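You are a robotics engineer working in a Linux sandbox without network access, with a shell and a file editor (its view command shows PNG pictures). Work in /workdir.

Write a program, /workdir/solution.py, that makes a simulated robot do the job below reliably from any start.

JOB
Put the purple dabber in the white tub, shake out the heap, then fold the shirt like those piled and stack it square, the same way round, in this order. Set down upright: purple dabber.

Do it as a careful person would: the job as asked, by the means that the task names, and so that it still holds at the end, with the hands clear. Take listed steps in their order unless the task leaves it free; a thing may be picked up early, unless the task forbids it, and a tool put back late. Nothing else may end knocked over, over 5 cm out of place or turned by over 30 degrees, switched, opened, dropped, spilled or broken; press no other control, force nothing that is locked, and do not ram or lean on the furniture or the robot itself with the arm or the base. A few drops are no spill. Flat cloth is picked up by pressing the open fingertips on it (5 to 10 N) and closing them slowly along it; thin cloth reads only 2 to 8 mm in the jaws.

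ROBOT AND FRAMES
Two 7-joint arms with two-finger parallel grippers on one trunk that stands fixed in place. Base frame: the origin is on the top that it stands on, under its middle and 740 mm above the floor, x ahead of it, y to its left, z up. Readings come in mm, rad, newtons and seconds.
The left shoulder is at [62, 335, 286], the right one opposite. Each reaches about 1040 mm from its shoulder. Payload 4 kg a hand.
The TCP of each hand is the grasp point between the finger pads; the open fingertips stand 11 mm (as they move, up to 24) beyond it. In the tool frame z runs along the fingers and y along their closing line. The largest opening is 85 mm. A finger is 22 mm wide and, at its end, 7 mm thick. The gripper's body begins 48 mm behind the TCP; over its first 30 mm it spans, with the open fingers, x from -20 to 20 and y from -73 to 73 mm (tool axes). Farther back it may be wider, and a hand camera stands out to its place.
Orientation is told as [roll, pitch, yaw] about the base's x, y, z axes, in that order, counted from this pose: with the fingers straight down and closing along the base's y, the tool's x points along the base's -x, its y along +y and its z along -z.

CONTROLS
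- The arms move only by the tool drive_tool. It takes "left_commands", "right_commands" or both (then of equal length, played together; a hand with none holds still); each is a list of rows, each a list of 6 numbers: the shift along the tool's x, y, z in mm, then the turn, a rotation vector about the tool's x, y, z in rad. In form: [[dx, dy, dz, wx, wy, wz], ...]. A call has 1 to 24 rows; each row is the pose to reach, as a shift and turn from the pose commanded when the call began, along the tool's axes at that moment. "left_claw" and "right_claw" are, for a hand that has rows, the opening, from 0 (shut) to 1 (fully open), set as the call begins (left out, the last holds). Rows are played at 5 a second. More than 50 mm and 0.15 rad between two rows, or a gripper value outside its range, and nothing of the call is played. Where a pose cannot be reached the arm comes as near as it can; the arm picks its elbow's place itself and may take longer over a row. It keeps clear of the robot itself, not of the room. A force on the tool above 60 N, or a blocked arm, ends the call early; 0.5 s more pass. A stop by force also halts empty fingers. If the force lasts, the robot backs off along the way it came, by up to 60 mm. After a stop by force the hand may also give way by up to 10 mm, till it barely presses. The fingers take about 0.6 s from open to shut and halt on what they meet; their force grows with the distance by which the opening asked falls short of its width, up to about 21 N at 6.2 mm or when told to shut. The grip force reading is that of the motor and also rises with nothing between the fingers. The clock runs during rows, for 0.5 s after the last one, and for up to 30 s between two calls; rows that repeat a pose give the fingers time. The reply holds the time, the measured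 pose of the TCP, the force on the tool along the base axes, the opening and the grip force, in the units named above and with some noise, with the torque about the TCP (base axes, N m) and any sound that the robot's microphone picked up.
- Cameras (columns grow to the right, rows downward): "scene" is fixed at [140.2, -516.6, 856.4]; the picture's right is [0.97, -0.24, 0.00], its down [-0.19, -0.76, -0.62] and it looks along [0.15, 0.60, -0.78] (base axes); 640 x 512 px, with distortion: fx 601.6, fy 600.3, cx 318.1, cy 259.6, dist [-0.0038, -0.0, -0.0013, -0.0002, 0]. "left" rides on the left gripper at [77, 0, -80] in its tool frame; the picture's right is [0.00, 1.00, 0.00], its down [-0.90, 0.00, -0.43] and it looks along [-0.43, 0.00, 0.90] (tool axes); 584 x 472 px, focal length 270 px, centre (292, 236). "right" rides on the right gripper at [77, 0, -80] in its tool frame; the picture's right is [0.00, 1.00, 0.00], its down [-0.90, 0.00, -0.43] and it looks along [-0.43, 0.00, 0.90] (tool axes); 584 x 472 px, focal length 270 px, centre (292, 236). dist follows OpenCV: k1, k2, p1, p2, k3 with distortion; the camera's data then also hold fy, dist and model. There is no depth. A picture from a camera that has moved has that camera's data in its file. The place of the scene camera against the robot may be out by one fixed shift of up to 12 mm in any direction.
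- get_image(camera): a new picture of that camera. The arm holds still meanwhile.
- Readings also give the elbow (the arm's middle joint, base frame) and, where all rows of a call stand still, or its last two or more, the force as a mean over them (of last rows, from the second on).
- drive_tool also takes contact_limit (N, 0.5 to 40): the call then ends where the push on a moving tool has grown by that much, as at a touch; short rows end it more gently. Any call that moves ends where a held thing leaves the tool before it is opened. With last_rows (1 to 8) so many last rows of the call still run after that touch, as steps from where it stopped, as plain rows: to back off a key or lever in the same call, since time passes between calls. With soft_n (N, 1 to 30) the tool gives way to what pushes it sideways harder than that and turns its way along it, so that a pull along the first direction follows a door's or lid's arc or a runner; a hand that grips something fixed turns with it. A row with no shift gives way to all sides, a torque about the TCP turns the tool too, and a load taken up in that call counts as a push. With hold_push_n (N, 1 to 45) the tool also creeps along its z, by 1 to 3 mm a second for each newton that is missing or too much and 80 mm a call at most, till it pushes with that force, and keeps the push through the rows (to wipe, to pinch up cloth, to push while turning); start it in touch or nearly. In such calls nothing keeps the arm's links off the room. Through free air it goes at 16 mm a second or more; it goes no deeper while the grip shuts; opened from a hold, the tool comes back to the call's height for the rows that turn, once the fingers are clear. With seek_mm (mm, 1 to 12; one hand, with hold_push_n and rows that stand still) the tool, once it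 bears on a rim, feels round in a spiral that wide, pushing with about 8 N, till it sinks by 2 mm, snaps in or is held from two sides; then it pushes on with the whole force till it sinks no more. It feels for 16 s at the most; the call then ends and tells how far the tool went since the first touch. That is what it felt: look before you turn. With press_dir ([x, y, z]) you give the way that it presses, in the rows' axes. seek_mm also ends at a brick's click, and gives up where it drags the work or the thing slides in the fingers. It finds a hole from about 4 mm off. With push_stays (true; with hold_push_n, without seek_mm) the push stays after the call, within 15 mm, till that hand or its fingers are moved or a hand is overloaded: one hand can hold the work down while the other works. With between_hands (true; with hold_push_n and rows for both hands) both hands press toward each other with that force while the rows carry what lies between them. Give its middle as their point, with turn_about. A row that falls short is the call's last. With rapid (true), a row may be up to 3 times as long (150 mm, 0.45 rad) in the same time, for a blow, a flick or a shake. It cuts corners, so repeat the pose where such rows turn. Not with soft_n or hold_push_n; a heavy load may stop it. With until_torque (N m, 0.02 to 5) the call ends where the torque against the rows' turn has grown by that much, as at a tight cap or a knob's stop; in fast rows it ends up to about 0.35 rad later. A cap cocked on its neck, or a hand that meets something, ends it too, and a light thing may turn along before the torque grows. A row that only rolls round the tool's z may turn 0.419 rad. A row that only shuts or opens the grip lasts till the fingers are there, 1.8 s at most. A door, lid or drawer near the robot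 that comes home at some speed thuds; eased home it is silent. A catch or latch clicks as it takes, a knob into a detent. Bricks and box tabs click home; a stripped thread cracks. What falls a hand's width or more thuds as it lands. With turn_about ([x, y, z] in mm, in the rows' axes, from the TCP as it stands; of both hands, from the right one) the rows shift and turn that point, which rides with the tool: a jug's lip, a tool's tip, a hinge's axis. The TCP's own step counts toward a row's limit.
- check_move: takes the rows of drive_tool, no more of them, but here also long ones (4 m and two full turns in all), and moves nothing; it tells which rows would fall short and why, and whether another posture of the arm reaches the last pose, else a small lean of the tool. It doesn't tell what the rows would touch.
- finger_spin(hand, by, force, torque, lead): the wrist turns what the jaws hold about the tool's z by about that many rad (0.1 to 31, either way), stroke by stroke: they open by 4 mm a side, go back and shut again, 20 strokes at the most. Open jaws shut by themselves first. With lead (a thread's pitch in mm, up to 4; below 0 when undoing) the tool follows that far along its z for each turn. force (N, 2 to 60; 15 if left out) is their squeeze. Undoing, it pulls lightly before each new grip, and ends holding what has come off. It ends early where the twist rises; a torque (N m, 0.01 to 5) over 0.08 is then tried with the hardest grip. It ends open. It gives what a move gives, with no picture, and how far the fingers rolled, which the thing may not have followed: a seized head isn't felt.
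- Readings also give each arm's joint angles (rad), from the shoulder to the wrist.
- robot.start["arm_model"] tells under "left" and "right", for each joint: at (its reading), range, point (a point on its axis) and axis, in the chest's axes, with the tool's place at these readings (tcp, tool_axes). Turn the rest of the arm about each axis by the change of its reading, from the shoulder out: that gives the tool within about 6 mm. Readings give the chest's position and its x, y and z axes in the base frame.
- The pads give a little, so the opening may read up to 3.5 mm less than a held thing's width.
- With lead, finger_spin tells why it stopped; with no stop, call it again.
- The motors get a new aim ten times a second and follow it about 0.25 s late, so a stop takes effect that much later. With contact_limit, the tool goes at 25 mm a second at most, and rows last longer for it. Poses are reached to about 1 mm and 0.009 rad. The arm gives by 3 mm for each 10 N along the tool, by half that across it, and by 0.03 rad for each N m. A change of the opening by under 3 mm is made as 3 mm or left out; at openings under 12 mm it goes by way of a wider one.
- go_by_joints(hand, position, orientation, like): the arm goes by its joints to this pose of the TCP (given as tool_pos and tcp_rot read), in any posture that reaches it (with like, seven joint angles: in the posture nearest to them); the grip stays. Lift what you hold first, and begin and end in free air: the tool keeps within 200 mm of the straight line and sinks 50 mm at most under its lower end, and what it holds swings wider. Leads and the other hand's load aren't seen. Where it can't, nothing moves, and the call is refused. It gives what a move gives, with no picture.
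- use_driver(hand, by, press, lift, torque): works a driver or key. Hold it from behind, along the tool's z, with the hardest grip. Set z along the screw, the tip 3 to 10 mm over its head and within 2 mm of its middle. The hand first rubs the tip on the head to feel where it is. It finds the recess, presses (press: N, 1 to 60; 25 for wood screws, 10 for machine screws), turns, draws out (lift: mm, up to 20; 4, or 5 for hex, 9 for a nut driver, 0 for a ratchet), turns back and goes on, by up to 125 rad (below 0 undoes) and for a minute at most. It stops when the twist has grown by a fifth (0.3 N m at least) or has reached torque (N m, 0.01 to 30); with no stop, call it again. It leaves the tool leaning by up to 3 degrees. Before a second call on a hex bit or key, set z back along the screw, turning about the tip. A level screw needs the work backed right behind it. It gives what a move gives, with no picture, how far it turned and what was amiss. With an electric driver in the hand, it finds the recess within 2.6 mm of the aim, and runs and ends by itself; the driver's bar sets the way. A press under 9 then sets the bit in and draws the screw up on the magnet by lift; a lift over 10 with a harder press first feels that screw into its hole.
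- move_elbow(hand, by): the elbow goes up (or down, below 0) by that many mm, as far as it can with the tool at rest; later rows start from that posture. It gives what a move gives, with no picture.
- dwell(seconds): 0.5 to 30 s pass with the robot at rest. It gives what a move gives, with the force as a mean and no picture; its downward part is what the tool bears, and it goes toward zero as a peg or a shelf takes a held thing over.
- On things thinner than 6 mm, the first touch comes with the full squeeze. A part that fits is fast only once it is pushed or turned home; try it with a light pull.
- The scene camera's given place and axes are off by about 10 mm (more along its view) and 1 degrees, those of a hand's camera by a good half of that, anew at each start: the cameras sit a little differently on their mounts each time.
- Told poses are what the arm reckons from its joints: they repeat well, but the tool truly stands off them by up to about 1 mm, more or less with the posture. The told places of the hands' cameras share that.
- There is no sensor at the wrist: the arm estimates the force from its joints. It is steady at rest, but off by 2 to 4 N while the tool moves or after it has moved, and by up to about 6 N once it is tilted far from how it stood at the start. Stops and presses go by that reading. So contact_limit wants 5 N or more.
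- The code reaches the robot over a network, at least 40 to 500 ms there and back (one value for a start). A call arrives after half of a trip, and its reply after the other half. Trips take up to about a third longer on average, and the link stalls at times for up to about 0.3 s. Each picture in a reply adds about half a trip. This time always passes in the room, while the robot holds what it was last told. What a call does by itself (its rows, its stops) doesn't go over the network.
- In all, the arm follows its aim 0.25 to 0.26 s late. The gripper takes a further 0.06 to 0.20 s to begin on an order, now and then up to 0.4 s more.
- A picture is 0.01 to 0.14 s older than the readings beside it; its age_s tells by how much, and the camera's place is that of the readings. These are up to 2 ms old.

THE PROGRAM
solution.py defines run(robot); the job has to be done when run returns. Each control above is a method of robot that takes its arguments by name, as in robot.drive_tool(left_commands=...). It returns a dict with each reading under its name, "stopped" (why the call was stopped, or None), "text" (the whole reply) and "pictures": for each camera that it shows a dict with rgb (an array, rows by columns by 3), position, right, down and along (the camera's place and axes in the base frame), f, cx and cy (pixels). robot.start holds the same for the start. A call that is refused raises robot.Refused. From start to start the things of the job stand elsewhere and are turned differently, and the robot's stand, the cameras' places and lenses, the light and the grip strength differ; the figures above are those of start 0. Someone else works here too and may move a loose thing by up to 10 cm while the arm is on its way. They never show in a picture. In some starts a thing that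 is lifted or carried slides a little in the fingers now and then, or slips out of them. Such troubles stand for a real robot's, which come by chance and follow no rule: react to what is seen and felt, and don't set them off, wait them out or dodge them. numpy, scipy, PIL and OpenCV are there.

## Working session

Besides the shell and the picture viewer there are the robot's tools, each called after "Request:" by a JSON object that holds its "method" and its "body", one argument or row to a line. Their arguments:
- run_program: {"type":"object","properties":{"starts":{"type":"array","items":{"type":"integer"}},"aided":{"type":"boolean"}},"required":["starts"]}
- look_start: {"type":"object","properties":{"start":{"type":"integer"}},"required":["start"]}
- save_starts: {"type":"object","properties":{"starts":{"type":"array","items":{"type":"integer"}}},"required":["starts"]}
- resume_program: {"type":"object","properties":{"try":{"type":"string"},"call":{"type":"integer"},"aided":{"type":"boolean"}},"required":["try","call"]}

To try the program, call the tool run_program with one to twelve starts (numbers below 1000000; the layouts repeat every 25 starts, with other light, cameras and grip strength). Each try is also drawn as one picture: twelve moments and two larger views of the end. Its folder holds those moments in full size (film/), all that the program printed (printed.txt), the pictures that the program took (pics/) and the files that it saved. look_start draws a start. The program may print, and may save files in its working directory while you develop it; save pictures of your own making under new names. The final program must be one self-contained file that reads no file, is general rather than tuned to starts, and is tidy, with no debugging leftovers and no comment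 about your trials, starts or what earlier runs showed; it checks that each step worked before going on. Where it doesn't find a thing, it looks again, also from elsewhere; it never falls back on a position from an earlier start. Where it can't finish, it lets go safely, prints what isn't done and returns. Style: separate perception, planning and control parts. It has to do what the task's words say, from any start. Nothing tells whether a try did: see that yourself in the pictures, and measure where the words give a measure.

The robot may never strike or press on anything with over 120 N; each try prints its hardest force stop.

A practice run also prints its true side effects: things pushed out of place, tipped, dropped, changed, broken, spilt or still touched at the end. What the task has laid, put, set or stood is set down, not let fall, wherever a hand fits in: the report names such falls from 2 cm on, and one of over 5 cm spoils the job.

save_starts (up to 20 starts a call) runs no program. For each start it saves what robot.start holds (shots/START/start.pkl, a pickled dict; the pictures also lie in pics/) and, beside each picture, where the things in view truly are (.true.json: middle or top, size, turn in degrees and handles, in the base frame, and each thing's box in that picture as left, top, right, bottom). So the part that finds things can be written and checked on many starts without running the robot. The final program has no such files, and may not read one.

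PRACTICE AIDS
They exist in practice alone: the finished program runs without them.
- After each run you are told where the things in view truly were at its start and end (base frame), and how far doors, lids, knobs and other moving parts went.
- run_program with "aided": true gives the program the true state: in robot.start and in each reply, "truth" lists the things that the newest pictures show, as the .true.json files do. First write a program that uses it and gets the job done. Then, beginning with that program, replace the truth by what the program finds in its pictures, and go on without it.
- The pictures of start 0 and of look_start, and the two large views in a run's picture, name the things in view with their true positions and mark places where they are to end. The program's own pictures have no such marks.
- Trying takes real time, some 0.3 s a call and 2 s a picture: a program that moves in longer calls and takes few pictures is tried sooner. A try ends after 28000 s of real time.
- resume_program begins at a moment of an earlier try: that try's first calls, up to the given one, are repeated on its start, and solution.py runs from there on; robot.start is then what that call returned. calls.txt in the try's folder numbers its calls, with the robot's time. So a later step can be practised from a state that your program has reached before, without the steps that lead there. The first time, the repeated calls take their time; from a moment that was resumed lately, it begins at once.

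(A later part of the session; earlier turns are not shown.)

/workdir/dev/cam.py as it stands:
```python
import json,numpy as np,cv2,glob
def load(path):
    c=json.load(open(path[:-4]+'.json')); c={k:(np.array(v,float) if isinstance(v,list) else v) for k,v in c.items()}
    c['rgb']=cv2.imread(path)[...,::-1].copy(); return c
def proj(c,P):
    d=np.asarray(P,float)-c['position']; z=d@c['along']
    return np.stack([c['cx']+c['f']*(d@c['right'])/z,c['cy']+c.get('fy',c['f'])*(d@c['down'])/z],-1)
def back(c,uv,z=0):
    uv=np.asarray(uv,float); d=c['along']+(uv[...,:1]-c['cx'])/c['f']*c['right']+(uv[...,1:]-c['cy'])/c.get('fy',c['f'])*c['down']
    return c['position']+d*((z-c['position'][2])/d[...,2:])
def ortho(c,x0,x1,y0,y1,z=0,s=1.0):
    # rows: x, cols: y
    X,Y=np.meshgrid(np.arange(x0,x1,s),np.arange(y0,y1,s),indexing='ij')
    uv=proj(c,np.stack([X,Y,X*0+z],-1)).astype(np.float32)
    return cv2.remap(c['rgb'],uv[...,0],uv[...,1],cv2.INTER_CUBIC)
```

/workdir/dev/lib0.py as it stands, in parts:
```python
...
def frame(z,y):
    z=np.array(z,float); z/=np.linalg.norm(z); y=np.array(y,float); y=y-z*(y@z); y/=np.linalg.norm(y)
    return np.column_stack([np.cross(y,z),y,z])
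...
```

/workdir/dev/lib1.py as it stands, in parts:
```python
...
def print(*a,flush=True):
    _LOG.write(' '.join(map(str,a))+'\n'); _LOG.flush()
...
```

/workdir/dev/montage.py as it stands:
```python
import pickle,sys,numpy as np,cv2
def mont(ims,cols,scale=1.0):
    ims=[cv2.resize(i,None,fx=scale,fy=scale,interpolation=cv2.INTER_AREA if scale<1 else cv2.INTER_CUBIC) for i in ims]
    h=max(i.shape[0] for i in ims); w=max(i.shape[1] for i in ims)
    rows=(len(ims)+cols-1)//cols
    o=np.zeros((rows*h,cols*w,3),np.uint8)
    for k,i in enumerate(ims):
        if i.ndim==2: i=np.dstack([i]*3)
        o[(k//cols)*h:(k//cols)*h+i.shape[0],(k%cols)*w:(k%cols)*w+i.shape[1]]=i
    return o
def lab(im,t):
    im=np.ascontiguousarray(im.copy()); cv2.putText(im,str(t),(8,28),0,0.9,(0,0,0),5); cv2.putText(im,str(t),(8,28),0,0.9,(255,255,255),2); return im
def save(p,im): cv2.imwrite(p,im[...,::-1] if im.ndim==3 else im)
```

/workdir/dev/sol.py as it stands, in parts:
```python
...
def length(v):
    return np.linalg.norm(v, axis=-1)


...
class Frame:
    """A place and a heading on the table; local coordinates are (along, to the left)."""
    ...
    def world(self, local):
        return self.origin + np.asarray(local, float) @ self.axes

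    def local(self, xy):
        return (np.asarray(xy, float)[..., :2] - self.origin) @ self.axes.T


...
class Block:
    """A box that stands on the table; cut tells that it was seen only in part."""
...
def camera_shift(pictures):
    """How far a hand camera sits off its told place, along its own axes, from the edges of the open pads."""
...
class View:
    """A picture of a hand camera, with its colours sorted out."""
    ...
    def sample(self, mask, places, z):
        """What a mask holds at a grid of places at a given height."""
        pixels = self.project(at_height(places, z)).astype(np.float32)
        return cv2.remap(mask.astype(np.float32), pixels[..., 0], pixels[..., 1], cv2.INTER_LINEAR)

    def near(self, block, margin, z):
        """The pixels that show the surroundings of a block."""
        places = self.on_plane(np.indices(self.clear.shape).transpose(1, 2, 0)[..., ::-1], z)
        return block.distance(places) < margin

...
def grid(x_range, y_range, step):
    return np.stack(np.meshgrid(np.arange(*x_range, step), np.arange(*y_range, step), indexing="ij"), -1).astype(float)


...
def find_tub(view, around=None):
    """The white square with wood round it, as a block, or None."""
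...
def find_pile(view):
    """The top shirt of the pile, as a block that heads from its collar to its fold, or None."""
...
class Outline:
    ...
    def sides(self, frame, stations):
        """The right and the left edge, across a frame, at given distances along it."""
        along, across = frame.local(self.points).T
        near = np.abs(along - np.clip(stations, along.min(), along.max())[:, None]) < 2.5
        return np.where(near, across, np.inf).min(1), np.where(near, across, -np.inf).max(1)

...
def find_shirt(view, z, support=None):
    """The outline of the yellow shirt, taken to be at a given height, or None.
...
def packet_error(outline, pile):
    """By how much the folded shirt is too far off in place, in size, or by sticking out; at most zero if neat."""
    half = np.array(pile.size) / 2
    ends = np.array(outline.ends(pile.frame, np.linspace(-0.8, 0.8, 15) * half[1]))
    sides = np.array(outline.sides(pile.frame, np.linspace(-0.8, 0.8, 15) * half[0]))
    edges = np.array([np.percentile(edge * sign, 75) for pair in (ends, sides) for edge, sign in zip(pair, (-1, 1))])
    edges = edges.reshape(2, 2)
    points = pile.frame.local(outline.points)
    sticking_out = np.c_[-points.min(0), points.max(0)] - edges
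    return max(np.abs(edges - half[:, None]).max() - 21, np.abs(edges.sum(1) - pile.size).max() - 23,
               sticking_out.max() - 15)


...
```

```bash
cd /workdir/dev && cat > comp.py <<'E'
import sys,glob
from cam import *
import sol
for run in sys.argv[1:]:
  for d in sorted(glob.glob(f'/workdir/runs/{run}_start*')):
    fs=sorted(glob.glob(d+'/pics/*_left.png')+glob.glob(d+'/pics/*_right.png'),key=lambda f:int(f.split('/')[-1].split('_')[0]))
    def view(f):
        hand=f.split('_')[-1][:-4]
        return sol.View(load(f),sol.camera_shift([load(g) for g in fs if g.endswith(hand+'.png') and not g.split('/')[-1].startswith('000')][:3]),[])
    pile=sol.find_pile(view(fs[-4])); o=sol.find_shirt(view(fs[-2]),61,pile); half=np.array(pile.size)/2
    ends=np.array(o.ends(pile.frame,np.linspace(-.8,.8,15)*half[1])); sides=np.array(o.sides(pile.frame,np.linspace(-.8,.8,15)*half[0]))
    E=np.array([np.percentile(e*g,75) for pr in(ends,sides) for e,g in zip(pr,(-1,1))]).reshape(2,2); P=pile.frame.local(o.points)
    print(d[-3:],'edge %.1f'%np.abs(E-half[:,None]).max(),'size',(E.sum(1)-pile.size).round(1),'out %.1f'%(np.c_[-P.min(0),P.max(0)]-E).max(),'fill %.3f'%(o.area/np.prod(E.sum(1))),'bbox',(np.ptp(P,axis=0)-pile.size).round())
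E
python3 comp.py 044 046
python3 - <<'E'
from montage import *
import glob
fs=sorted(glob.glob('/workdir/runs/046_start200/pics/*t.png'))[4:12]
save('/workdir/viz/t.png',mont([lab(cv2.imread(f)[...,::-1],'200 '+f.split('/')[-1][:-4]) for f in fs],4,0.7))
E
```

```text
187 edge 6.3 size [-5.9 -5. ] out 3.7 fill 0.955 bbox [ 0. -3.]
188 edge 13.5 size [-6.2  4.2] out 6.9 fill 0.936 bbox [4. 6.]
189 edge 11.3 size [-5.   5.1] out 6.2 fill 0.950 bbox [ 2. 12.]
190 edge 7.2 size [-3.4 -2.5] out 9.4 fill 0.943 bbox [8. 1.]
191 edge 12.0 size [ 6.8 -0.4] out 4.8 fill 0.929 bbox [13.  4.]
192 edge 8.6 size [4.8 4.8] out 3.9 fill 0.936 bbox [10.  7.]
193 edge 5.8 size [-4.3  4.6] out 5.9 fill 0.969 bbox [3. 8.]
194 edge 6.3 size [-2.4 -3.4] out 9.3 fill 0.939 bbox [9. 1.]
195 edge 8.3 size [-7. 11.] out 5.6 fill 0.939 bbox [-1. 14.]
196 edge 7.3 size [-4.4  4.8] out 8.2 fill 0.930 bbox [ 5. 11.]
197 edge 6.3 size [-3.   8.4] out 7.7 fill 0.969 bbox [ 7. 12.]
198 edge 14.0 size [-1.7 14.3] out 6.9 fill 0.947 bbox [ 7. 21.]
199 edge 5.0 size [-8.2 -3.5] out 5.7 fill 0.911 bbox [0. 2.]
200 edge 9.7 size [-2.6 15.9] out 8.3 fill 0.937 bbox [ 7. 20.]
201 edge 4.7 size [-7.9  1.1] out 6.8 fill 0.954 bbox [0. 6.]
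202 edge 10.0 size [-9.9  9.6] out 8.2 fill 0.939 bbox [ 1. 10.]
203 edge 6.1 size [-8.4 -0.6] out 6.1 fill 0.925 bbox [-0.  2.]
204 edge 11.1 size [-0.2  9.7] out 7.4 fill 0.937 bbox [11. 10.]
205 edge 5.4 size [-0.1  2.4] out 8.6 fill 0.965 bbox [10.  5.]
206 edge 10.8 size [ 1.9 -4.8] out 5.6 fill 0.932 bbox [11.  2.]
207 edge 11.3 size [-13.3  21.8] out 7.1 fill 0.932 bbox [-5. 28.]
208 edge 4.3 size [-5.1  1.4] out 5.4 fill 0.938 bbox [2. 2.]
209 edge 5.8 size [-2.2  7.4] out 9.4 fill 0.942 bbox [10. 11.]
210 edge 9.9 size [0.2 2.2] out 7.0 fill 0.970 bbox [9. 6.]
```

View /workdir/viz/t.png

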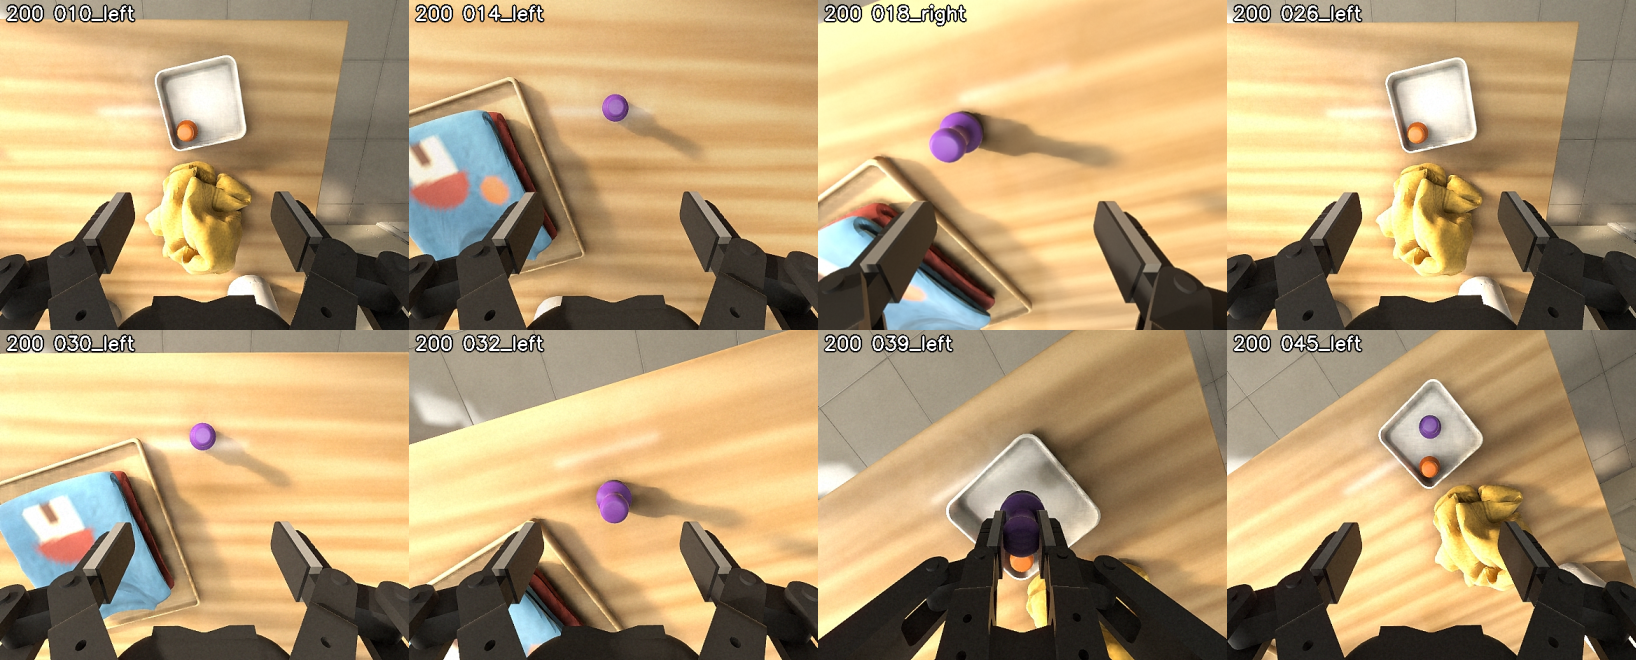

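```bash
cd /workdir && cp -r src src_v8 && sed -i 's/np.abs(edges.sum(1) - pile.size).max() - 23,/np.abs(edges.sum(1) - pile.size).max() - 19,/' src/b_see.py && bash dev/build.sh src/e_job.py nolog && python3 -m py_compile solution.py && diff solution.py final_v8.py; cp solution.py final_v9.py; cp solution.py dev/sol.py; md5sum solution.py
```

```text
606c606
<     return max(np.abs(edges - half[:, None]).max() - 21, np.abs(edges.sum(1) - pile.size).max() - 19,
---
>     return max(np.abs(edges - half[:, None]).max() - 21, np.abs(edges.sum(1) - pile.size).max() - 23,
603bb973c8d77e6168030a5b11163af9  solution.py
```

Request:
{"method": "run_program", "body": {
  "starts": [211,212,213,214,215,216,217,218,219,220,221,222],
  "aided": false
}}

```text
start 211: the program ran to its end; ended at 259 s after 103 calls; force stops 0; side effects: none; picture: runs/047_start211/film.png
truly, at the start (base frame, mm): purple dabber middle [443.0, 107.0, 25.0], turned 70.0 degrees; dabber tub top [440.0, -438.0, 4.0], turned 91.0 degrees; yellow painting shirt middle [231.0, -251.0, 32.0], its own corners (two of the hem, then the upper outer ends) [[247.0, -205.0, 1.0], [245.0, -270.0, 1.0], [248.0, -337.0, 1.0], [190.0, -190.0, 1.0]], the middle of its top edge [238.0, -292.0, 34.0], 19% lying open; white tub middle [440.0, -438.0, 20.0], turned 91.0 degrees; orange dabber middle [408.0, -407.0, 29.0], turned 91.0 degrees
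truly, at the end (base frame, mm): purple dabber middle [451.0, -454.0, 29.0], turned 41.0 degrees; dabber tub top [440.0, -438.0, 4.0], turned 91.0 degrees; yellow painting shirt middle [335.0, 306.0, 57.0], its own corners (two of the hem, then the upper outer ends) [[253.0, 303.0, 47.0], [281.0, 366.0, 59.0], [300.0, 296.0, 64.0], [304.0, 297.0, 52.0]], the middle of its top edge [220.0, 327.0, 47.0], 30% lying open; folded blue painting shirt middle [327.0, 307.0, 35.0], turned 77.0 degrees; orange dabber middle [408.0, -407.0, 29.0], turned 91.0 degrees; folded red painting shirt middle [322.0, 312.0, 14.0], turned 76.0 degrees; shirt tray middle [324.0, 307.0, 7.0], turned 76.0 degrees; white tub middle [440.0, -438.0, 20.0], turned 91.0 degrees

start 212: the program ran to its end; ended at 276 s after 101 calls; force stops 0; side effects: none; picture: runs/047_start212/film.png
truly, at the start (base frame, mm): purple dabber middle [413.0, 108.0, 25.0], turned 115.0 degrees; dabber tub top [415.0, -404.0, 4.0], turned 92.0 degrees; yellow painting shirt middle [257.0, -283.0, 32.0], its own corners (two of the hem, then the upper outer ends) [[258.0, -234.0, 1.0], [277.0, -296.0, 1.0], [302.0, -359.0, 1.0], [199.0, -239.0, 1.0]], the middle of its top edge [277.0, -319.0, 34.0], 19% lying open; white tub middle [415.0, -404.0, 20.0], turned 92.0 degrees; orange dabber middle [383.0, -374.0, 29.0], turned 92.0 degrees
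truly, at the end (base frame, mm): purple dabber middle [426.0, -412.0, 29.0], turned 88.0 degrees; dabber tub top [415.0, -404.0, 4.0], turned 92.0 degrees; yellow painting shirt middle [306.0, 316.0, 58.0], its own corners (two of the hem, then the upper outer ends) [[243.0, 312.0, 50.0], [241.0, 352.0, 53.0], [293.0, 283.0, 61.0], [286.0, 285.0, 50.0]], the middle of its top edge [186.0, 283.0, 45.0], 30% lying open; folded blue painting shirt middle [308.0, 315.0, 35.0], turned 103.0 degrees; orange dabber middle [383.0, -374.0, 29.0], turned 92.0 degrees; folded red painting shirt middle [301.0, 307.0, 14.0], turned 102.0 degrees; white tub middle [415.0, -404.0, 20.0], turned 92.0 degrees; shirt tray middle [305.0, 313.0, 7.0], turned 102.0 degrees

start 213: the program ran to its end; ended at 308 s after 118 calls; force stops 0; side effects: none; picture: runs/047_start213/film.png
truly, at the start (base frame, mm): purple dabber middle [451.0, 278.0, 25.0], turned 86.0 degrees; dabber tub top [445.0, -89.0, 4.0], turned 74.0 degrees; yellow painting shirt middle [220.0, -171.0, 32.0], its own corners (two of the hem, then the upper outer ends) [[231.0, -123.0, 1.0], [237.0, -189.0, 1.0], [248.0, -255.0, 1.0], [173.0, -116.0, 1.0]], the middle of its top edge [233.0, -211.0, 34.0], 19% lying open; white tub middle [445.0, -89.0, 20.0], turned 74.0 degrees; orange dabber middle [424.0, -50.0, 29.0], turned 74.0 degrees; folded blue painting shirt middle [333.0, 460.0, 35.0], turned 79.0 degrees; folded red painting shirt middle [328.0, 466.0, 14.0], turned 78.0 degrees; shirt tray middle [330.0, 459.0, 7.0], turned 79.0 degrees
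truly, at the end (base frame, mm): purple dabber middle [457.0, -105.0, 29.0], turned 72.0 degrees; dabber tub top [445.0, -91.0, 4.0], turned 75.0 degrees; yellow painting shirt middle [336.0, 456.0, 60.0], its own corners (two of the hem, then the upper outer ends) [[244.0, 449.0, 47.0], [279.0, 465.0, 47.0], [341.0, 434.0, 47.0], [292.0, 486.0, 57.0]], the middle of its top edge [221.0, 493.0, 47.0], 29% lying open; folded blue painting shirt middle [333.0, 460.0, 35.0], turned 79.0 degrees; folded red painting shirt middle [328.0, 466.0, 14.0], turned 78.0 degrees

start 214: the program ran to its end; ended at 407 s after 159 calls; force stops 0; side effects: none; picture: runs/047_start214/film.png
truly, at the start (base frame, mm): purple dabber middle [346.0, 246.0, 25.0], turned 56.0 degrees; dabber tub top [329.0, -282.0, 4.0], turned 59.0 degrees; yellow painting shirt middle [106.0, -153.0, 32.0], its own corners (two of the hem, then the upper outer ends) [[105.0, -104.0, 1.0], [127.0, -166.0, 1.0], [153.0, -228.0, 1.0], [47.0, -110.0, 1.0]], the middle of its top edge [127.0, -189.0, 34.0], 19% lying open; orange dabber middle [319.0, -240.0, 29.0], turned 59.0 degrees; white tub middle [329.0, -282.0, 20.0], turned 59.0 degrees
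truly, at the end (base frame, mm): purple dabber middle [331.0, 167.0, 25.0], turned 52.0 degrees; dabber tub top [329.0, -282.0, 4.0], turned 59.0 degrees; yellow painting shirt middle [106.0, -153.0, 32.0], its own corners (two of the hem, then the upper outer ends) [[105.0, -104.0, 1.0], [127.0, -166.0, 1.0], [153.0, -228.0, 1.0], [47.0, -110.0, 1.0]], the middle of its top edge [127.0, -189.0, 34.0], 19% lying open; orange dabber middle [319.0, -240.0, 29.0], turned 59.0 degrees; white tub middle [329.0, -282.0, 20.0], turned 59.0 degrees; folded blue painting shirt middle [282.0, 446.0, 35.0], turned 84.0 degrees; folded red painting shirt middle [276.0, 451.0, 14.0], turned 83.0 degrees
Not done: putting the purple dabber in the tub; shaking out, folding and stacking the shirt; checking that the dabber still stands in the tub (the purple dabber does not stand in the tub).

start 215: the program ran to its end; ended at 275 s after 112 calls; force stops 0; side effects: none; picture: runs/047_start215/film.png
truly, at the start (base frame, mm): purple dabber middle [427.0, 211.0, 25.0], turned 61.0 degrees; dabber tub top [448.0, -219.0, 4.0], turned 84.0 degrees; yellow painting shirt middle [222.0, -159.0, 32.0], its own corners (two of the hem, then the upper outer ends) [[250.0, -119.0, 1.0], [231.0, -182.0, 1.0], [217.0, -247.0, 1.0], [198.0, -90.0, 1.0]], the middle of its top edge [219.0, -201.0, 34.0], 19% lying open; orange dabber middle [421.0, -185.0, 29.0], turned 84.0 degrees; white tub middle [448.0, -219.0, 20.0], turned 84.0 degrees
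truly, at the end (base frame, mm): purple dabber middle [456.0, -230.0, 29.0], turned 39.0 degrees; dabber tub top [448.0, -219.0, 4.0], turned 84.0 degrees; yellow painting shirt middle [307.0, 403.0, 60.0], its own corners (two of the hem, then the upper outer ends) [[214.0, 364.0, 47.0], [234.0, 390.0, 47.0], [275.0, 378.0, 46.0], [295.0, 415.0, 60.0]], the middle of its top edge [191.0, 399.0, 59.0], 28% lying open; folded blue painting shirt middle [305.0, 406.0, 35.0], turned 94.0 degrees; orange dabber middle [421.0, -185.0, 29.0], turned 84.0 degrees; white tub middle [448.0, -219.0, 20.0], turned 84.0 degrees; folded red painting shirt middle [296.0, 402.0, 14.0], turned 93.0 degrees; shirt tray middle [302.0, 405.0, 7.0], turned 94.0 degrees

start 216: the program ran to its end; ended at 307 s after 117 calls; force stops 0; side effects: none; picture: runs/047_start216/film.png
truly, at the start (base frame, mm): purple dabber middle [442.0, 209.0, 25.0], turned 50.0 degrees; dabber tub top [479.0, -259.0, 4.0], turned 93.0 degrees; yellow painting shirt middle [218.0, -165.0, 32.0], its own corners (two of the hem, then the upper outer ends) [[215.0, -116.0, 1.0], [239.0, -177.0, 1.0], [267.0, -238.0, 1.0], [157.0, -125.0, 1.0]], the middle of its top edge [241.0, -200.0, 34.0], 19% lying open; orange dabber middle [447.0, -230.0, 29.0], turned 93.0 degrees; white tub middle [479.0, -259.0, 20.0], turned 93.0 degrees
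truly, at the end (base frame, mm): purple dabber middle [490.0, -271.0, 29.0], turned 24.0 degrees; dabber tub top [479.0, -259.0, 4.0], turned 93.0 degrees; yellow painting shirt middle [388.0, 427.0, 58.0], its own corners (two of the hem, then the upper outer ends) [[303.0, 405.0, 47.0], [314.0, 458.0, 47.0], [361.0, 417.0, 46.0], [373.0, 432.0, 56.0]], the middle of its top edge [272.0, 416.0, 48.0], 30% lying open; orange dabber middle [447.0, -230.0, 29.0], turned 93.0 degrees; folded blue painting shirt middle [382.0, 431.0, 35.0], turned 87.0 degrees; white tub middle [479.0, -259.0, 20.0], turned 93.0 degrees; folded red painting shirt middle [375.0, 433.0, 14.0], turned 86.0 degrees; shirt tray middle [379.0, 429.0, 7.0], turned 87.0 degrees

start 217: the program ran to its end; ended at 298 s after 113 calls; force stops 0; side effects: none; picture: runs/047_start217/film.png
truly, at the start (base frame, mm): purple dabber middle [454.0, 223.0, 25.0], turned 81.0 degrees; dabber tub top [389.0, -314.0, 4.0], turned 71.0 degrees; yellow painting shirt middle [174.0, -166.0, 32.0], its own corners (two of the hem, then the upper outer ends) [[181.0, -118.0, 1.0], [192.0, -183.0, 1.0], [208.0, -248.0, 1.0], [122.0, -115.0, 1.0]], the middle of its top edge [190.0, -205.0, 34.0], 19% lying open; orange dabber middle [370.0, -274.0, 29.0], turned 71.0 degrees; white tub middle [389.0, -314.0, 20.0], turned 71.0 degrees
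truly, at the end (base frame, mm): purple dabber middle [395.0, -328.0, 29.0], turned 47.0 degrees; dabber tub top [389.0, -314.0, 4.0], turned 71.0 degrees; yellow painting shirt middle [307.0, 414.0, 60.0], its own corners (two of the hem, then the upper outer ends) [[239.0, 381.0, 47.0], [246.0, 394.0, 55.0], [283.0, 414.0, 50.0], [284.0, 422.0, 68.0]], the middle of its top edge [192.0, 392.0, 46.0], 28% lying open; orange dabber middle [370.0, -274.0, 29.0], turned 71.0 degrees; white tub middle [389.0, -314.0, 20.0], turned 71.0 degrees; folded blue painting shirt middle [302.0, 419.0, 35.0], turned 102.0 degrees; folded red painting shirt middle [295.0, 411.0, 14.0], turned 101.0 degrees; shirt tray middle [300.0, 417.0, 7.0], turned 101.0 degrees

start 218: the program ran to its end; ended at 281 s after 113 calls; force stops 0; side effects: none; picture: runs/047_start218/film.png
truly, at the start (base frame, mm): purple dabber middle [463.0, 217.0, 25.0], turned 109.0 degrees; dabber tub top [347.0, -353.0, 4.0], turned 111.0 degrees; yellow painting shirt middle [177.0, -162.0, 32.0], its own corners (two of the hem, then the upper outer ends) [[196.0, -117.0, 1.0], [188.0, -182.0, 1.0], [189.0, -249.0, 1.0], [140.0, -99.0, 1.0]], the middle of its top edge [182.0, -203.0, 34.0], 19% lying open; white tub middle [347.0, -353.0, 20.0], turned 111.0 degrees; orange dabber middle [307.0, -335.0, 29.0], turned 111.0 degrees
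truly, at the end (base frame, mm): purple dabber middle [361.0, -362.0, 29.0], turned 98.0 degrees; dabber tub top [347.0, -353.0, 4.0], turned 111.0 degrees; yellow painting shirt middle [340.0, 427.0, 59.0], its own corners (two of the hem, then the upper outer ends) [[229.0, 442.0, 47.0], [275.0, 456.0, 47.0], [341.0, 415.0, 47.0], [306.0, 453.0, 64.0]], the middle of its top edge [241.0, 482.0, 54.0], 28% lying open; orange dabber middle [308.0, -335.0, 29.0], turned 111.0 degrees; folded blue painting shirt middle [337.0, 430.0, 35.0], turned 62.0 degrees; white tub middle [347.0, -353.0, 20.0], turned 111.0 degrees; folded red painting shirt middle [333.0, 428.0, 14.0], turned 61.0 degrees; shirt tray middle [333.0, 431.0, 7.0], turned 62.0 degrees

start 219: the program ran to its end; ended at 301 s after 114 calls; force stops 0; side effects: none; picture: runs/047_start219/film.png
truly, at the start (base frame, mm): purple dabber middle [426.0, 208.0, 25.0], turned 71.0 degrees; dabber tub top [441.0, -332.0, 4.0], turned 56.0 degrees; yellow painting shirt middle [187.0, -201.0, 32.0], its own corners (two of the hem, then the upper outer ends) [[191.0, -152.0, 1.0], [206.0, -216.0, 1.0], [227.0, -279.0, 1.0], [132.0, -153.0, 1.0]], the middle of its top edge [205.0, -238.0, 34.0], 19% lying open; white tub middle [441.0, -332.0, 20.0], turned 56.0 degrees; orange dabber middle [433.0, -289.0, 29.0], turned 56.0 degrees
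truly, at the end (base frame, mm): purple dabber middle [445.0, -352.0, 29.0], turned 38.0 degrees; dabber tub top [441.0, -332.0, 4.0], turned 56.0 degrees; yellow painting shirt middle [333.0, 411.0, 57.0], its own corners (two of the hem, then the upper outer ends) [[229.0, 384.0, 47.0], [243.0, 428.0, 47.0], [316.0, 383.0, 46.0], [315.0, 428.0, 61.0]], the middle of its top edge [223.0, 409.0, 52.0], 29% lying open; orange dabber middle [433.0, -289.0, 29.0], turned 56.0 degrees; folded blue painting shirt middle [322.0, 417.0, 35.0], turned 91.0 degrees; white tub middle [441.0, -332.0, 20.0], turned 56.0 degrees; folded red painting shirt middle [315.0, 416.0, 14.0], turned 90.0 degrees; shirt tray middle [319.0, 416.0, 7.0], turned 90.0 degrees

start 220: the program ran to its end; ended at 292 s after 111 calls; force stops 0; side effects: none; picture: runs/047_start220/film.png
truly, at the start (base frame, mm): purple dabber middle [415.0, 199.0, 25.0], turned 81.0 degrees; dabber tub top [459.0, -176.0, 4.0], turned 103.0 degrees; yellow painting shirt middle [220.0, -208.0, 32.0], its own corners (two of the hem, then the upper outer ends) [[254.0, -173.0, 1.0], [225.0, -232.0, 1.0], [200.0, -294.0, 1.0], [208.0, -136.0, 1.0]], the middle of its top edge [209.0, -249.0, 34.0], 19% lying open; orange dabber middle [421.0, -153.0, 29.0], turned 103.0 degrees; white tub middle [459.0, -176.0, 20.0], turned 103.0 degrees
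truly, at the end (base frame, mm): purple dabber middle [473.0, -184.0, 29.0], turned 67.0 degrees; dabber tub top [459.0, -176.0, 4.0], turned 103.0 degrees; yellow painting shirt middle [311.0, 421.0, 58.0], its own corners (two of the hem, then the upper outer ends) [[202.0, 368.0, 47.0], [219.0, 438.0, 47.0], [282.0, 379.0, 47.0], [312.0, 416.0, 63.0]], the middle of its top edge [206.0, 450.0, 55.0], 28% lying open; folded blue painting shirt middle [307.0, 424.0, 35.0], turned 81.0 degrees; orange dabber middle [421.0, -153.0, 29.0], turned 103.0 degrees; white tub middle [459.0, -176.0, 20.0], turned 103.0 degrees; folded red painting shirt middle [301.0, 431.0, 14.0], turned 80.0 degrees; shirt tray middle [303.0, 423.0, 7.0], turned 81.0 degrees

start 221: the program ran to its end; ended at 273 s after 113 calls; force stops 0; side effects: none; picture: runs/047_start221/film.png
truly, at the start (base frame, mm): purple dabber middle [459.0, 235.0, 25.0], turned 91.0 degrees; dabber tub top [432.0, -143.0, 4.0], turned 86.0 degrees; yellow painting shirt middle [195.0, -200.0, 32.0], its own corners (two of the hem, then the upper outer ends) [[228.0, -165.0, 1.0], [200.0, -224.0, 1.0], [176.0, -286.0, 1.0], [182.0, -128.0, 1.0]], the middle of its top edge [185.0, -241.0, 34.0], 19% lying open; white tub middle [432.0, -143.0, 20.0], turned 86.0 degrees; orange dabber middle [403.0, -110.0, 29.0], turned 86.0 degrees; folded blue painting shirt middle [308.0, 401.0, 35.0], turned 92.0 degrees; folded red painting shirt middle [299.0, 399.0, 14.0], turned 91.0 degrees; shirt tray middle [305.0, 399.0, 7.0], turned 91.0 degrees
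truly, at the end (base frame, mm): purple dabber middle [442.0, -155.0, 29.0], turned 73.0 degrees; dabber tub top [432.0, -143.0, 4.0], turned 86.0 degrees; yellow painting shirt middle [317.0, 399.0, 58.0], its own corners (two of the hem, then the upper outer ends) [[221.0, 357.0, 47.0], [238.0, 411.0, 47.0], [321.0, 398.0, 53.0], [294.0, 398.0, 62.0]], the middle of its top edge [207.0, 394.0, 55.0], 28% lying open; folded blue painting shirt middle [308.0, 401.0, 35.0], turned 92.0 degrees; folded red painting shirt middle [299.0, 399.0, 14.0], turned 91.0 degrees; white tub middle [432.0, -143.0, 20.0], turned 86.0 degrees; orange dabber middle [403.0, -110.0, 29.0], turned 86.0 degrees; shirt tray middle [305.0, 399.0, 7.0], turned 91.0 degrees

start 222: the program ran to its end; ended at 285 s after 106 calls; force stops 0; side effects: none; picture: runs/047_start222/film.png
truly, at the start (base frame, mm): purple dabber middle [391.0, 259.0, 25.0], turned 74.0 degrees; dabber tub top [407.0, -197.0, 4.0], turned 88.0 degrees; yellow painting shirt middle [203.0, -142.0, 32.0], its own corners (two of the hem, then the upper outer ends) [[207.0, -93.0, 1.0], [222.0, -157.0, 1.0], [243.0, -220.0, 1.0], [148.0, -94.0, 1.0]], the middle of its top edge [221.0, -179.0, 34.0], 19% lying open; white tub middle [407.0, -197.0, 20.0], turned 88.0 degrees; orange dabber middle [377.0, -165.0, 29.0], turned 88.0 degrees
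truly, at the end (base frame, mm): purple dabber middle [417.0, -212.0, 29.0], turned 58.0 degrees; dabber tub top [407.0, -197.0, 4.0], turned 88.0 degrees; yellow painting shirt middle [328.0, 467.0, 60.0], its own corners (two of the hem, then the upper outer ends) [[238.0, 409.0, 47.0], [243.0, 445.0, 47.0], [335.0, 436.0, 49.0], [296.0, 495.0, 67.0]], the middle of its top edge [224.0, 443.0, 57.0], 26% lying open; orange dabber middle [377.0, -165.0, 29.0], turned 88.0 degrees; white tub middle [407.0, -197.0, 20.0], turned 88.0 degrees; folded blue painting shirt middle [325.0, 460.0, 35.0], turned 105.0 degrees; folded red painting shirt middle [318.0, 453.0, 14.0], turned 104.0 degrees
```

```bash
cd /workdir/dev && ls ../runs/047_start214/pics/*.png | xargs -n1 basename | tr '\n' ' '; python3 - <<'E'
from montage import *
import glob
fs=sorted(glob.glob('/workdir/runs/047_start214/pics/*t.png'))[2:14]
save('/workdir/viz/t.png',mont([lab(cv2.imread(f)[...,::-1],'214 '+f.split('/')[-1][:-4]) for f in fs],4,0.7))
E
```

```text
000_left.png 000_right.png 000_scene.png 005_left.png 006_right.png 009_right.png 015_right.png 018_right.png 025_right.png 035_right.png 037_left.png 041_right.png 048_right.png 058_right.png 060_left.png 066_right.png 072_right.png 081_right.png 084_left.png 086_right.png 092_right.png 098_right.png 104_right.png 106_right.png 112_right.png 122_right.png 124_left.png 129_right.png 135_right.png 143_right.png 145_left.png 150_right.png 155_right.png 163_right.png 166_left.png 170_right.png 176_right.png 184_right.png 186_left.png 190_right.png 
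```

View /workdir/viz/t.png

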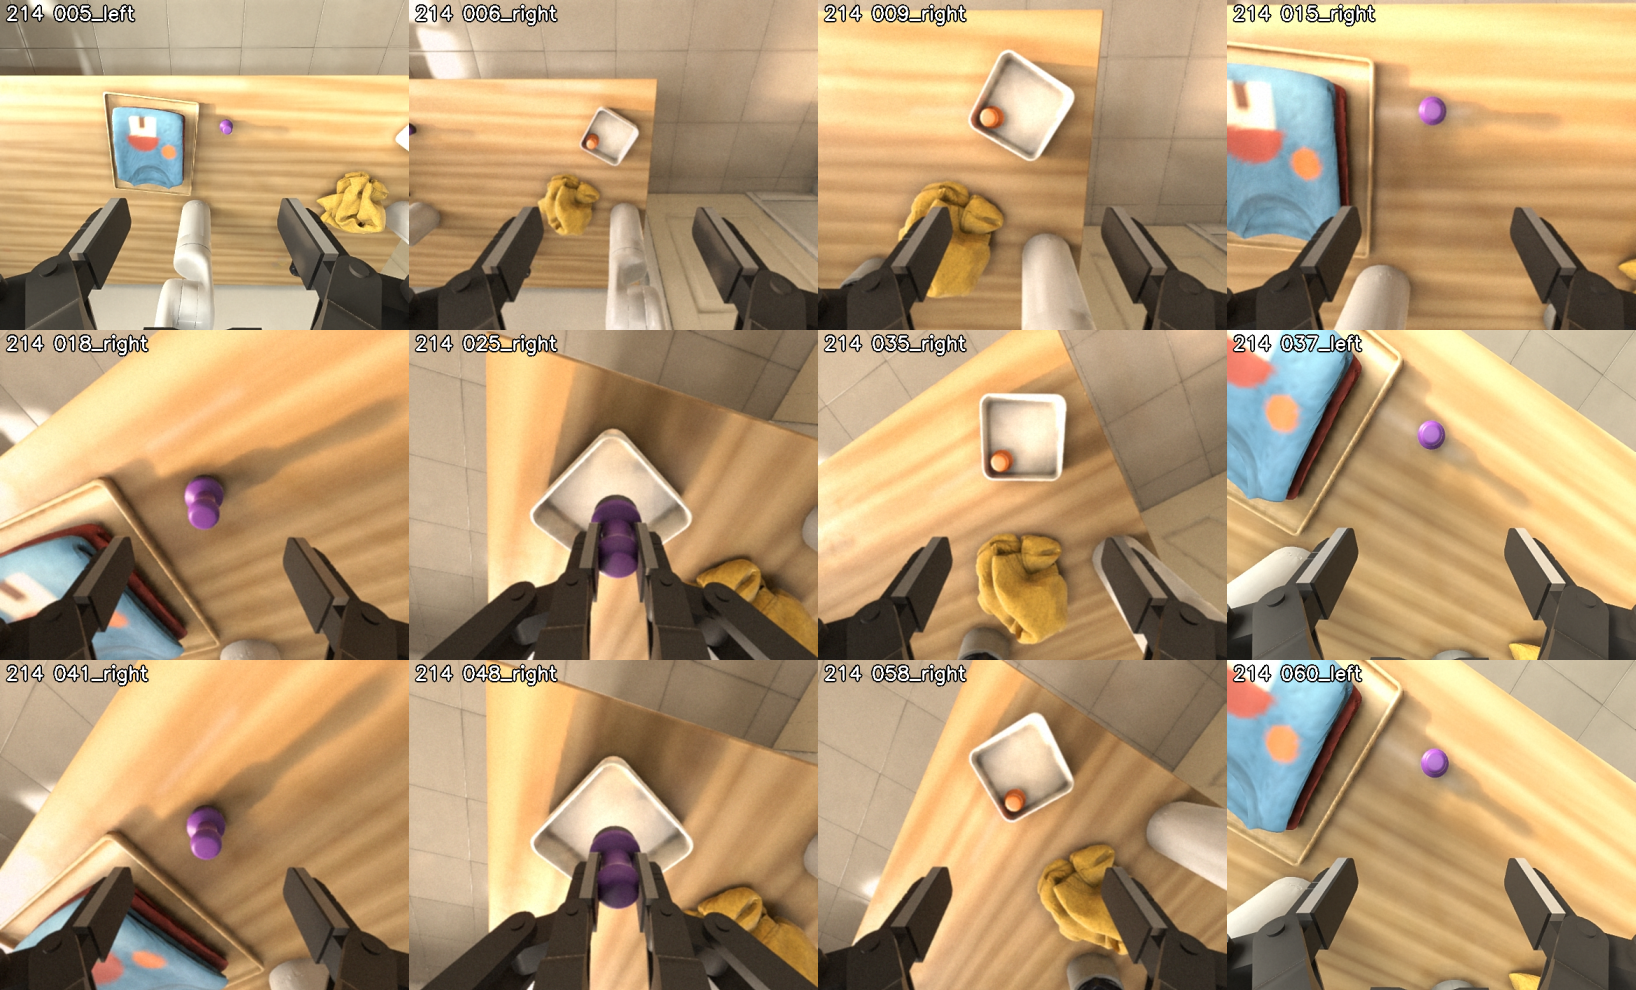

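```bash
cd /workdir/dev && cat > overtub.py <<'E'
"""collect (picture over the tub, tub as found just before) from all runs"""
import sys,glob,json,pickle
from cam import *; from montage import *
import sol
cases=[]
for d in sorted(glob.glob('/workdir/runs/0[2-4][0-9]_start*')):
    fs=sorted(glob.glob(d+'/pics/*_left.png')+glob.glob(d+'/pics/*_right.png'),key=lambda f:int(f.split('/')[-1].split('_')[0]))[2:]
    shs={}
    def view(f):
        hand=f.split('_')[-1][:-4]
        if hand not in shs: shs[hand]=sol.camera_shift([load(g) for g in fs if g.endswith(hand+'.png')][:2])
        return sol.View(load(f),shs[hand],[]),shs[hand]
    cs=[load(f) for f in fs[:14]]
    for i,c in enumerate(cs):
        if i>=3 and c['position'][2]<200 and c['rgb'][330:380,235:255].mean()<90 and c['rgb'][330:380,330:350].mean()<90:
            try:
                v,_=view(fs[i-3]); tub=sol.find_tub(v)
                if tub is None: continue
                tub=sol.find_tub(v,tub.place)
                if tub is None or sol.length(tub.place-c['position'][:2])>130: continue
            except Exception as e: continue
            cases.append((fs[i],view(fs[i])[1],tub.place,tub.frame.heading))
pickle.dump(cases,open('/workdir/dev/overtub.pkl','wb')); print(len(cases))
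E
python3 overtub.py && cat > overtub2.py <<'E'
import pickle
from cam import *; from montage import *
import sol
R=[]
for f,sh,p,h in pickle.load(open('overtub.pkl','rb')):
    view=sol.View(load(f),sh,[]); tub=sol.Block(sol.Frame(p,h),(115,115),40)
    places = tub.frame.world(sol.grid(*[(-48, 49)] * 2, 4)); seen = view.clear & ~view.purple & ~view.red
    r=view.sample(view.wood & seen, places, 40).sum()/view.sample(seen, places, 40).sum()
    R.append((r,f,view))
R.sort(key=lambda t:-t[0])
print([(round(float(r),3),f.split('/')[3][4:]) for r,f,_ in R[:24]]); print(np.percentile([r for r,_,_ in R],[25,50,75,90]))
ims=[];done=set()
for r,f,v in R:
    k=f.split('/')[3]
    if k in done or len(done)==6: continue
    done.add(k); m=v.rgb.copy(); m[v.wood]=(m[v.wood]*0.4+(0,150,0)).astype(np.uint8)
    ims+=[lab(v.rgb,f'{k} {r:.2f}'),m]
save('/workdir/viz/t.png',mont(ims,4,0.7))
E
python3 overtub2.py
```

```text
127
[(0.518, 'start128'), (0.36, 'start214'), (0.348, 'start214'), (0.279, 'start214'), (0.061, 'start219'), (0.041, 'start198'), (0.033, 'start213'), (0.021, 'start181'), (0.017, 'start209'), (0.016, 'start185'), (0.015, 'start2'), (0.015, 'start114'), (0.012, 'start162'), (0.012, 'start211'), (0.011, 'start2'), (0.011, 'start190'), (0.009, 'start221'), (0.006, 'start194'), (0.005, 'start1'), (0.005, 'start197'), (0.004, 'start106'), (0.004, 'start177'), (0.004, 'start127'), (0.003, 'start117')]
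[0.         0.         0.00047334 0.01244697]
```

View /workdir/viz/t.png

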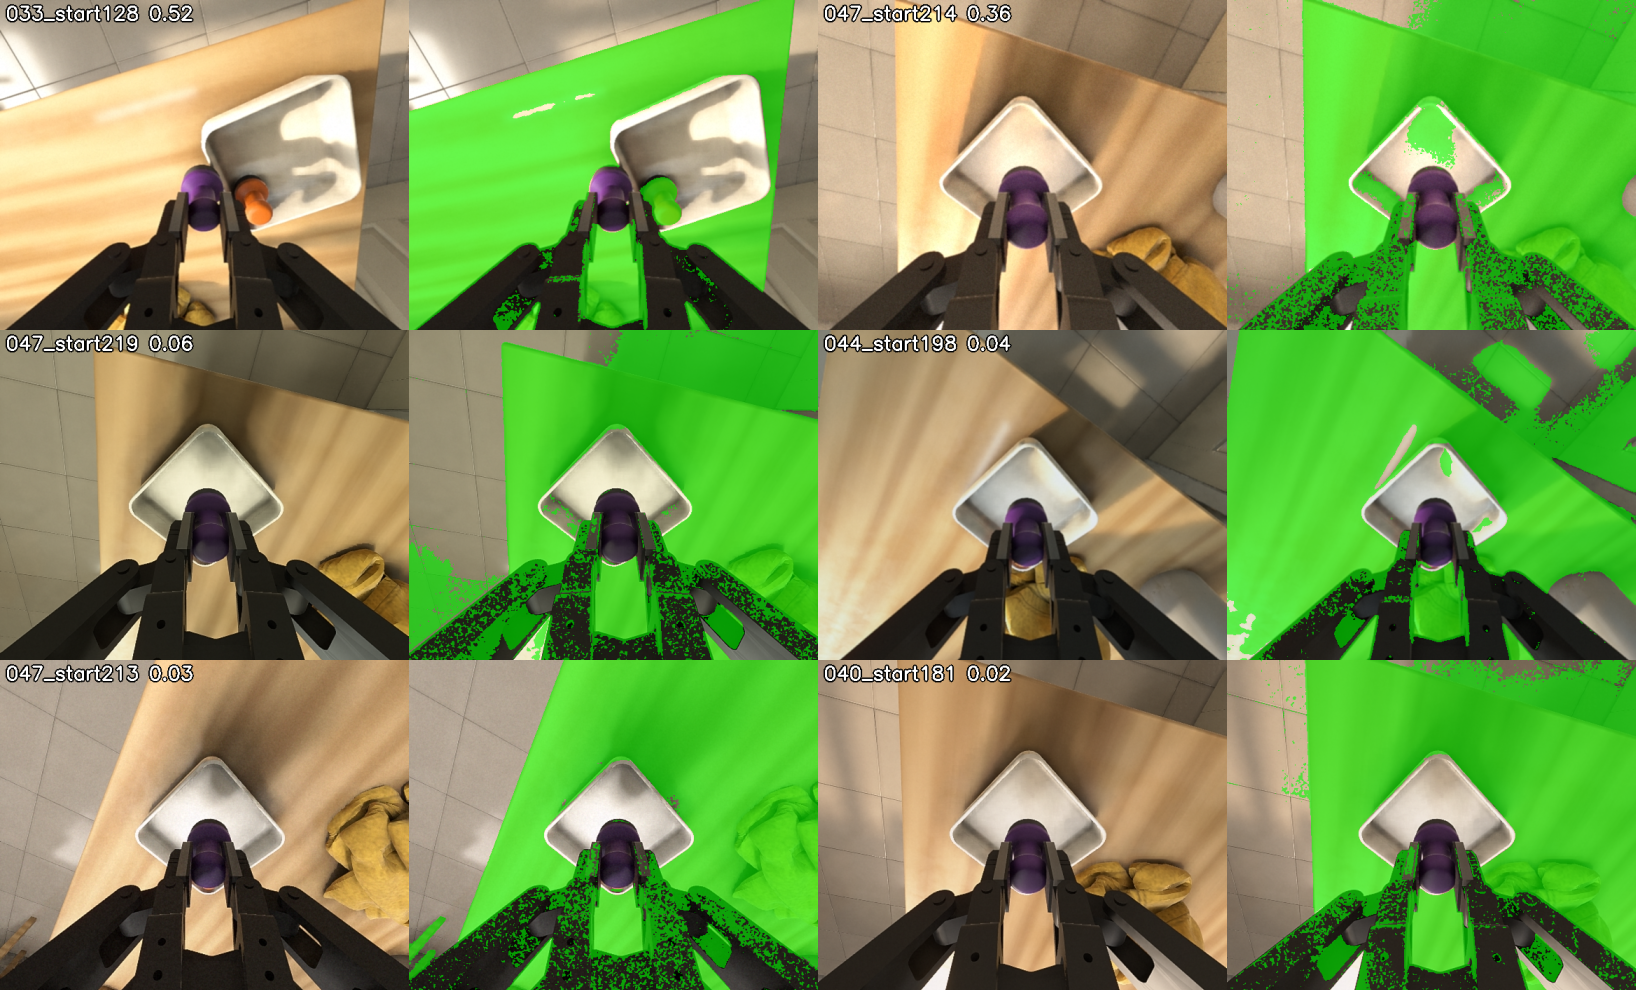

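```bash
cd /workdir/dev && cat > overtub3.py <<'E'
import pickle
from cam import *; from montage import *
import sol
def tan_of(rgb):
    r,g,b=cv2.GaussianBlur(rgb.astype(np.float32),(0,0),0.8).transpose(2,0,1)
    t=(g-b)/np.minimum(1,(g+5)/180)
    warm=((r>g)&(g>b+28)&(g>120)&(g<245)&(r-g<1.1*(g-b))); ts=t[warm]
    return t,np.percentile(ts[ts<np.percentile(ts,25)+30],90),g
rows=[]
for f,sh,p,h in pickle.load(open('overtub.pkl','rb')):
    v=sol.View(load(f),sh,[]); tub=sol.Block(sol.Frame(p,h),(115,115),40); t,w,g=tan_of(v.rgb)
    seen=v.clear&~v.purple&~v.red&(g>70)
    ins=t[v.near(tub,-9,40)&seen]; ring=t[v.near(tub,40,40)&~v.near(tub,8,40)&seen]
    rows.append((f.split('/')[3][4:],w,*np.percentile(ring,[10,50,75]),*np.percentile(ins,[15,50,88])))
rows.sort(key=lambda r:-r[-1]/r[3])
print('start wood | ring10 ring50 ring75 | in15 in50 in88')
for r in rows[:22]: print(r[0],np.round(r[1:]), 'ratio %.2f'%(r[-1]/r[3]))
A=np.array([r[1:] for r in rows]); print(np.percentile(A,[0,5,50,95,100],axis=0).round())
print('ring10/ring50',np.percentile(A[:,1]/A[:,2],[0,5,50]).round(2))
E
python3 overtub3.py
```

```text
start wood | ring10 ring50 ring75 | in15 in50 in88
start128 [68. 25. 59. 64. 26. 59. 66.] ratio 1.12
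start214 [59. 52. 63. 70. 24. 31. 38.] ratio 0.61
start214 [60. 52. 62. 68. 23. 30. 37.] ratio 0.60
start219 [64. 42. 61. 65. 30. 32. 36.] ratio 0.59
start214 [59. 53. 63. 68. 23. 31. 37.] ratio 0.59
start125 [65. 48. 56. 62. 17. 22. 29.] ratio 0.51
start125 [65. 48. 57. 62. 17. 22. 29.] ratio 0.51
start125 [65. 47. 56. 62. 17. 22. 29.] ratio 0.51
start190 [64. 50. 60. 63. 19. 28. 30.] ratio 0.50
start198 [55. 39. 49. 52.  6. 12. 24.] ratio 0.50
start181 [57. 48. 54. 60. 13. 17. 27.] ratio 0.50
start184 [64. 49. 59. 61. 20. 26. 29.] ratio 0.50
start2 [64. 50. 58. 61. 17. 25. 28.] ratio 0.49
start114 [56. 45. 52. 56. 10. 14. 25.] ratio 0.49
start116 [60. 27. 59. 63.  0. 22. 29.] ratio 0.49
start116 [59. 15. 60. 65. -0.  8. 29.] ratio 0.48
start2 [64. 51. 59. 61. 17. 25. 28.] ratio 0.48
start129 [60. 47. 53. 57. 11. 17. 25.] ratio 0.48
start206 [60. 47. 55. 58. 17. 19. 26.] ratio 0.48
start220 [69. 52. 60. 63. 20. 24. 29.] ratio 0.48
start144 [57. 36. 53. 56. 12. 16. 25.] ratio 0.47
start104 [58. 46. 52. 58. 10. 15. 24.] ratio 0.47
[[44.  8. 36. 41. -4. -2.  1.]
 [47. 15. 40. 44. -1.  0.  8.]
 [55. 37. 48. 52.  5. 11. 16.]
 [65. 50. 60. 64. 19. 26. 29.]
 [72. 53. 63. 70. 30. 59. 66.]]
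ring10/ring50 [0.23 0.31 0.8 ]
```

```bash
cd /workdir/dev && cat > woodlev.py <<'E'
import glob,pickle
from cam import *; from montage import *
import sol
def lev(rgb):
    r,g,b=cv2.GaussianBlur(rgb.astype(np.float32),(0,0),0.8).transpose(2,0,1)
    t=(g-b)/np.minimum(1,(g+5)/180)
    warm=((r>g)&(g>b+28)&(g>120)&(g<245)&(r-g<1.1*(g-b))); ts=t[warm]
    return np.percentile(ts[ts<np.percentile(ts,25)+30],90) if len(ts) else -1
for d in sorted(glob.glob('/workdir/runs/04[467]_start*')):
    out=[]
    for hand in ('left','right'):
        fs=sorted(glob.glob(f'{d}/pics/*_{hand}.png'))[1:12]
        out.append(' '.join('%d'%lev(cv2.imread(f)[...,::-1]) for f in fs))
    print(d[-3:],' | '.join(out))
ims=[]
for n in ('005_left','006_right','009_right','035_right','058_right','025_right'):
    v=sol.View(load(f'/workdir/runs/047_start214/pics/{n}.png'),np.zeros(3),[])
    m=v.rgb.copy(); m[v.white]=(0,0,255); m[v.yellow]=(0,255,0); ims+=[lab(v.rgb,n),m]
save('/workdir/viz/t.png',mont(ims,4,0.7))
E
python3 woodlev.py; ls ../shots | wc -l
```

```text
187 60 55 58 62 59 58 | 64 61 63 61 60 59 63 59
188 58 53 51 54 54 54 57 54 | 53 52 56 52 52 51
189 65 61 63 64 60 | 48 50 51 47 49 47 50 52 47
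190 69 65 77 64 70 67 68 68 71 | 65 65 63 67 66
191 58 54 60 54 53 54 59 58 53 56 | 53 52 55 52 52 53 52
192 45 43 44 43 47 44 47 | 44 44 48 47 44 45 46
193 53 53 53 54 55 53 53 | 58 62 60 58 57 59 59
194 61 56 56 57 57 57 | 53 52 54 54 55 54 53 53 54 54 54
195 56 54 53 55 56 54 53 54 53 54 56 | 58 61 57
196 58 57 56 55 56 58 58 57 57 58 | 56 58 58 59 57
197 47 46 48 47 49 48 46 48 46 47 46 | 57 56 56
198 64 62 64 66 63 71 | 57 61 59 61 54 60 58 55
199 64 62 60 62 64 63 66 61 66 | 58 59 63 59 59
200 72 70 62 73 70 69 62 69 68 66 75 | 65 68 68 65 65
201 44 43 47 47 45 45 | 48 47 51 48 50 48 47 47
202 48 46 47 48 48 48 47 47 | 50 50 53 54 47 51
203 45 45 44 46 46 47 44 45 | 41 43 43 43 46 44
204 53 54 53 | 56 57 55 54 56 57 58 56 55 56 56
205 57 52 55 57 57 54 58 | 62 61 65 67 58 61 59
206 63 63 65 62 62 | 60 60 61 62 60 61 60 62 60
207 47 46 46 47 46 45 47 47 | 48 51 49 50 52 50
208 53 49 49 50 50 53 52 | 59 58 56 57 57 57 56
209 56 54 55 53 58 56 | 67 63 68 64 63 69 68 67
210 56 54 55 | 56 53 58 54 55 53 55 56 56 58 53
211 45 46 47 47 47 46 | 64 63 63 60 58 65 61 60
212 51 52 51 51 53 52 | 55 55 58 56 56 56 57 56
213 57 53 55 56 59 58 59 56 | 61 61 60 64 59 58
214 70 72 71 67 72 65 73 71 | 62 68 75 71 59 63 70 59 63 68 59
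215 58 59 59 58 58 59 58 58 58 | 49 49 52 53 51
216 59 54 52 52 53 55 55 52 | 61 60 66 61 55 58
217 60 58 53 59 58 57 54 | 52 50 58 52 51 53 51
218 55 54 54 54 54 54 55 | 55 55 58 57 53 55 56
219 56 56 61 55 56 | 66 67 69 68 63 63 69 65 62
220 72 67 69 65 65 63 70 65 69 | 63 68 68 68 66
221 58 59 59 59 60 60 57 58 59 | 59 61 62 61 61
222 54 59 57 55 56 56 53 56 52 54 59 | 49 52 52
40
```

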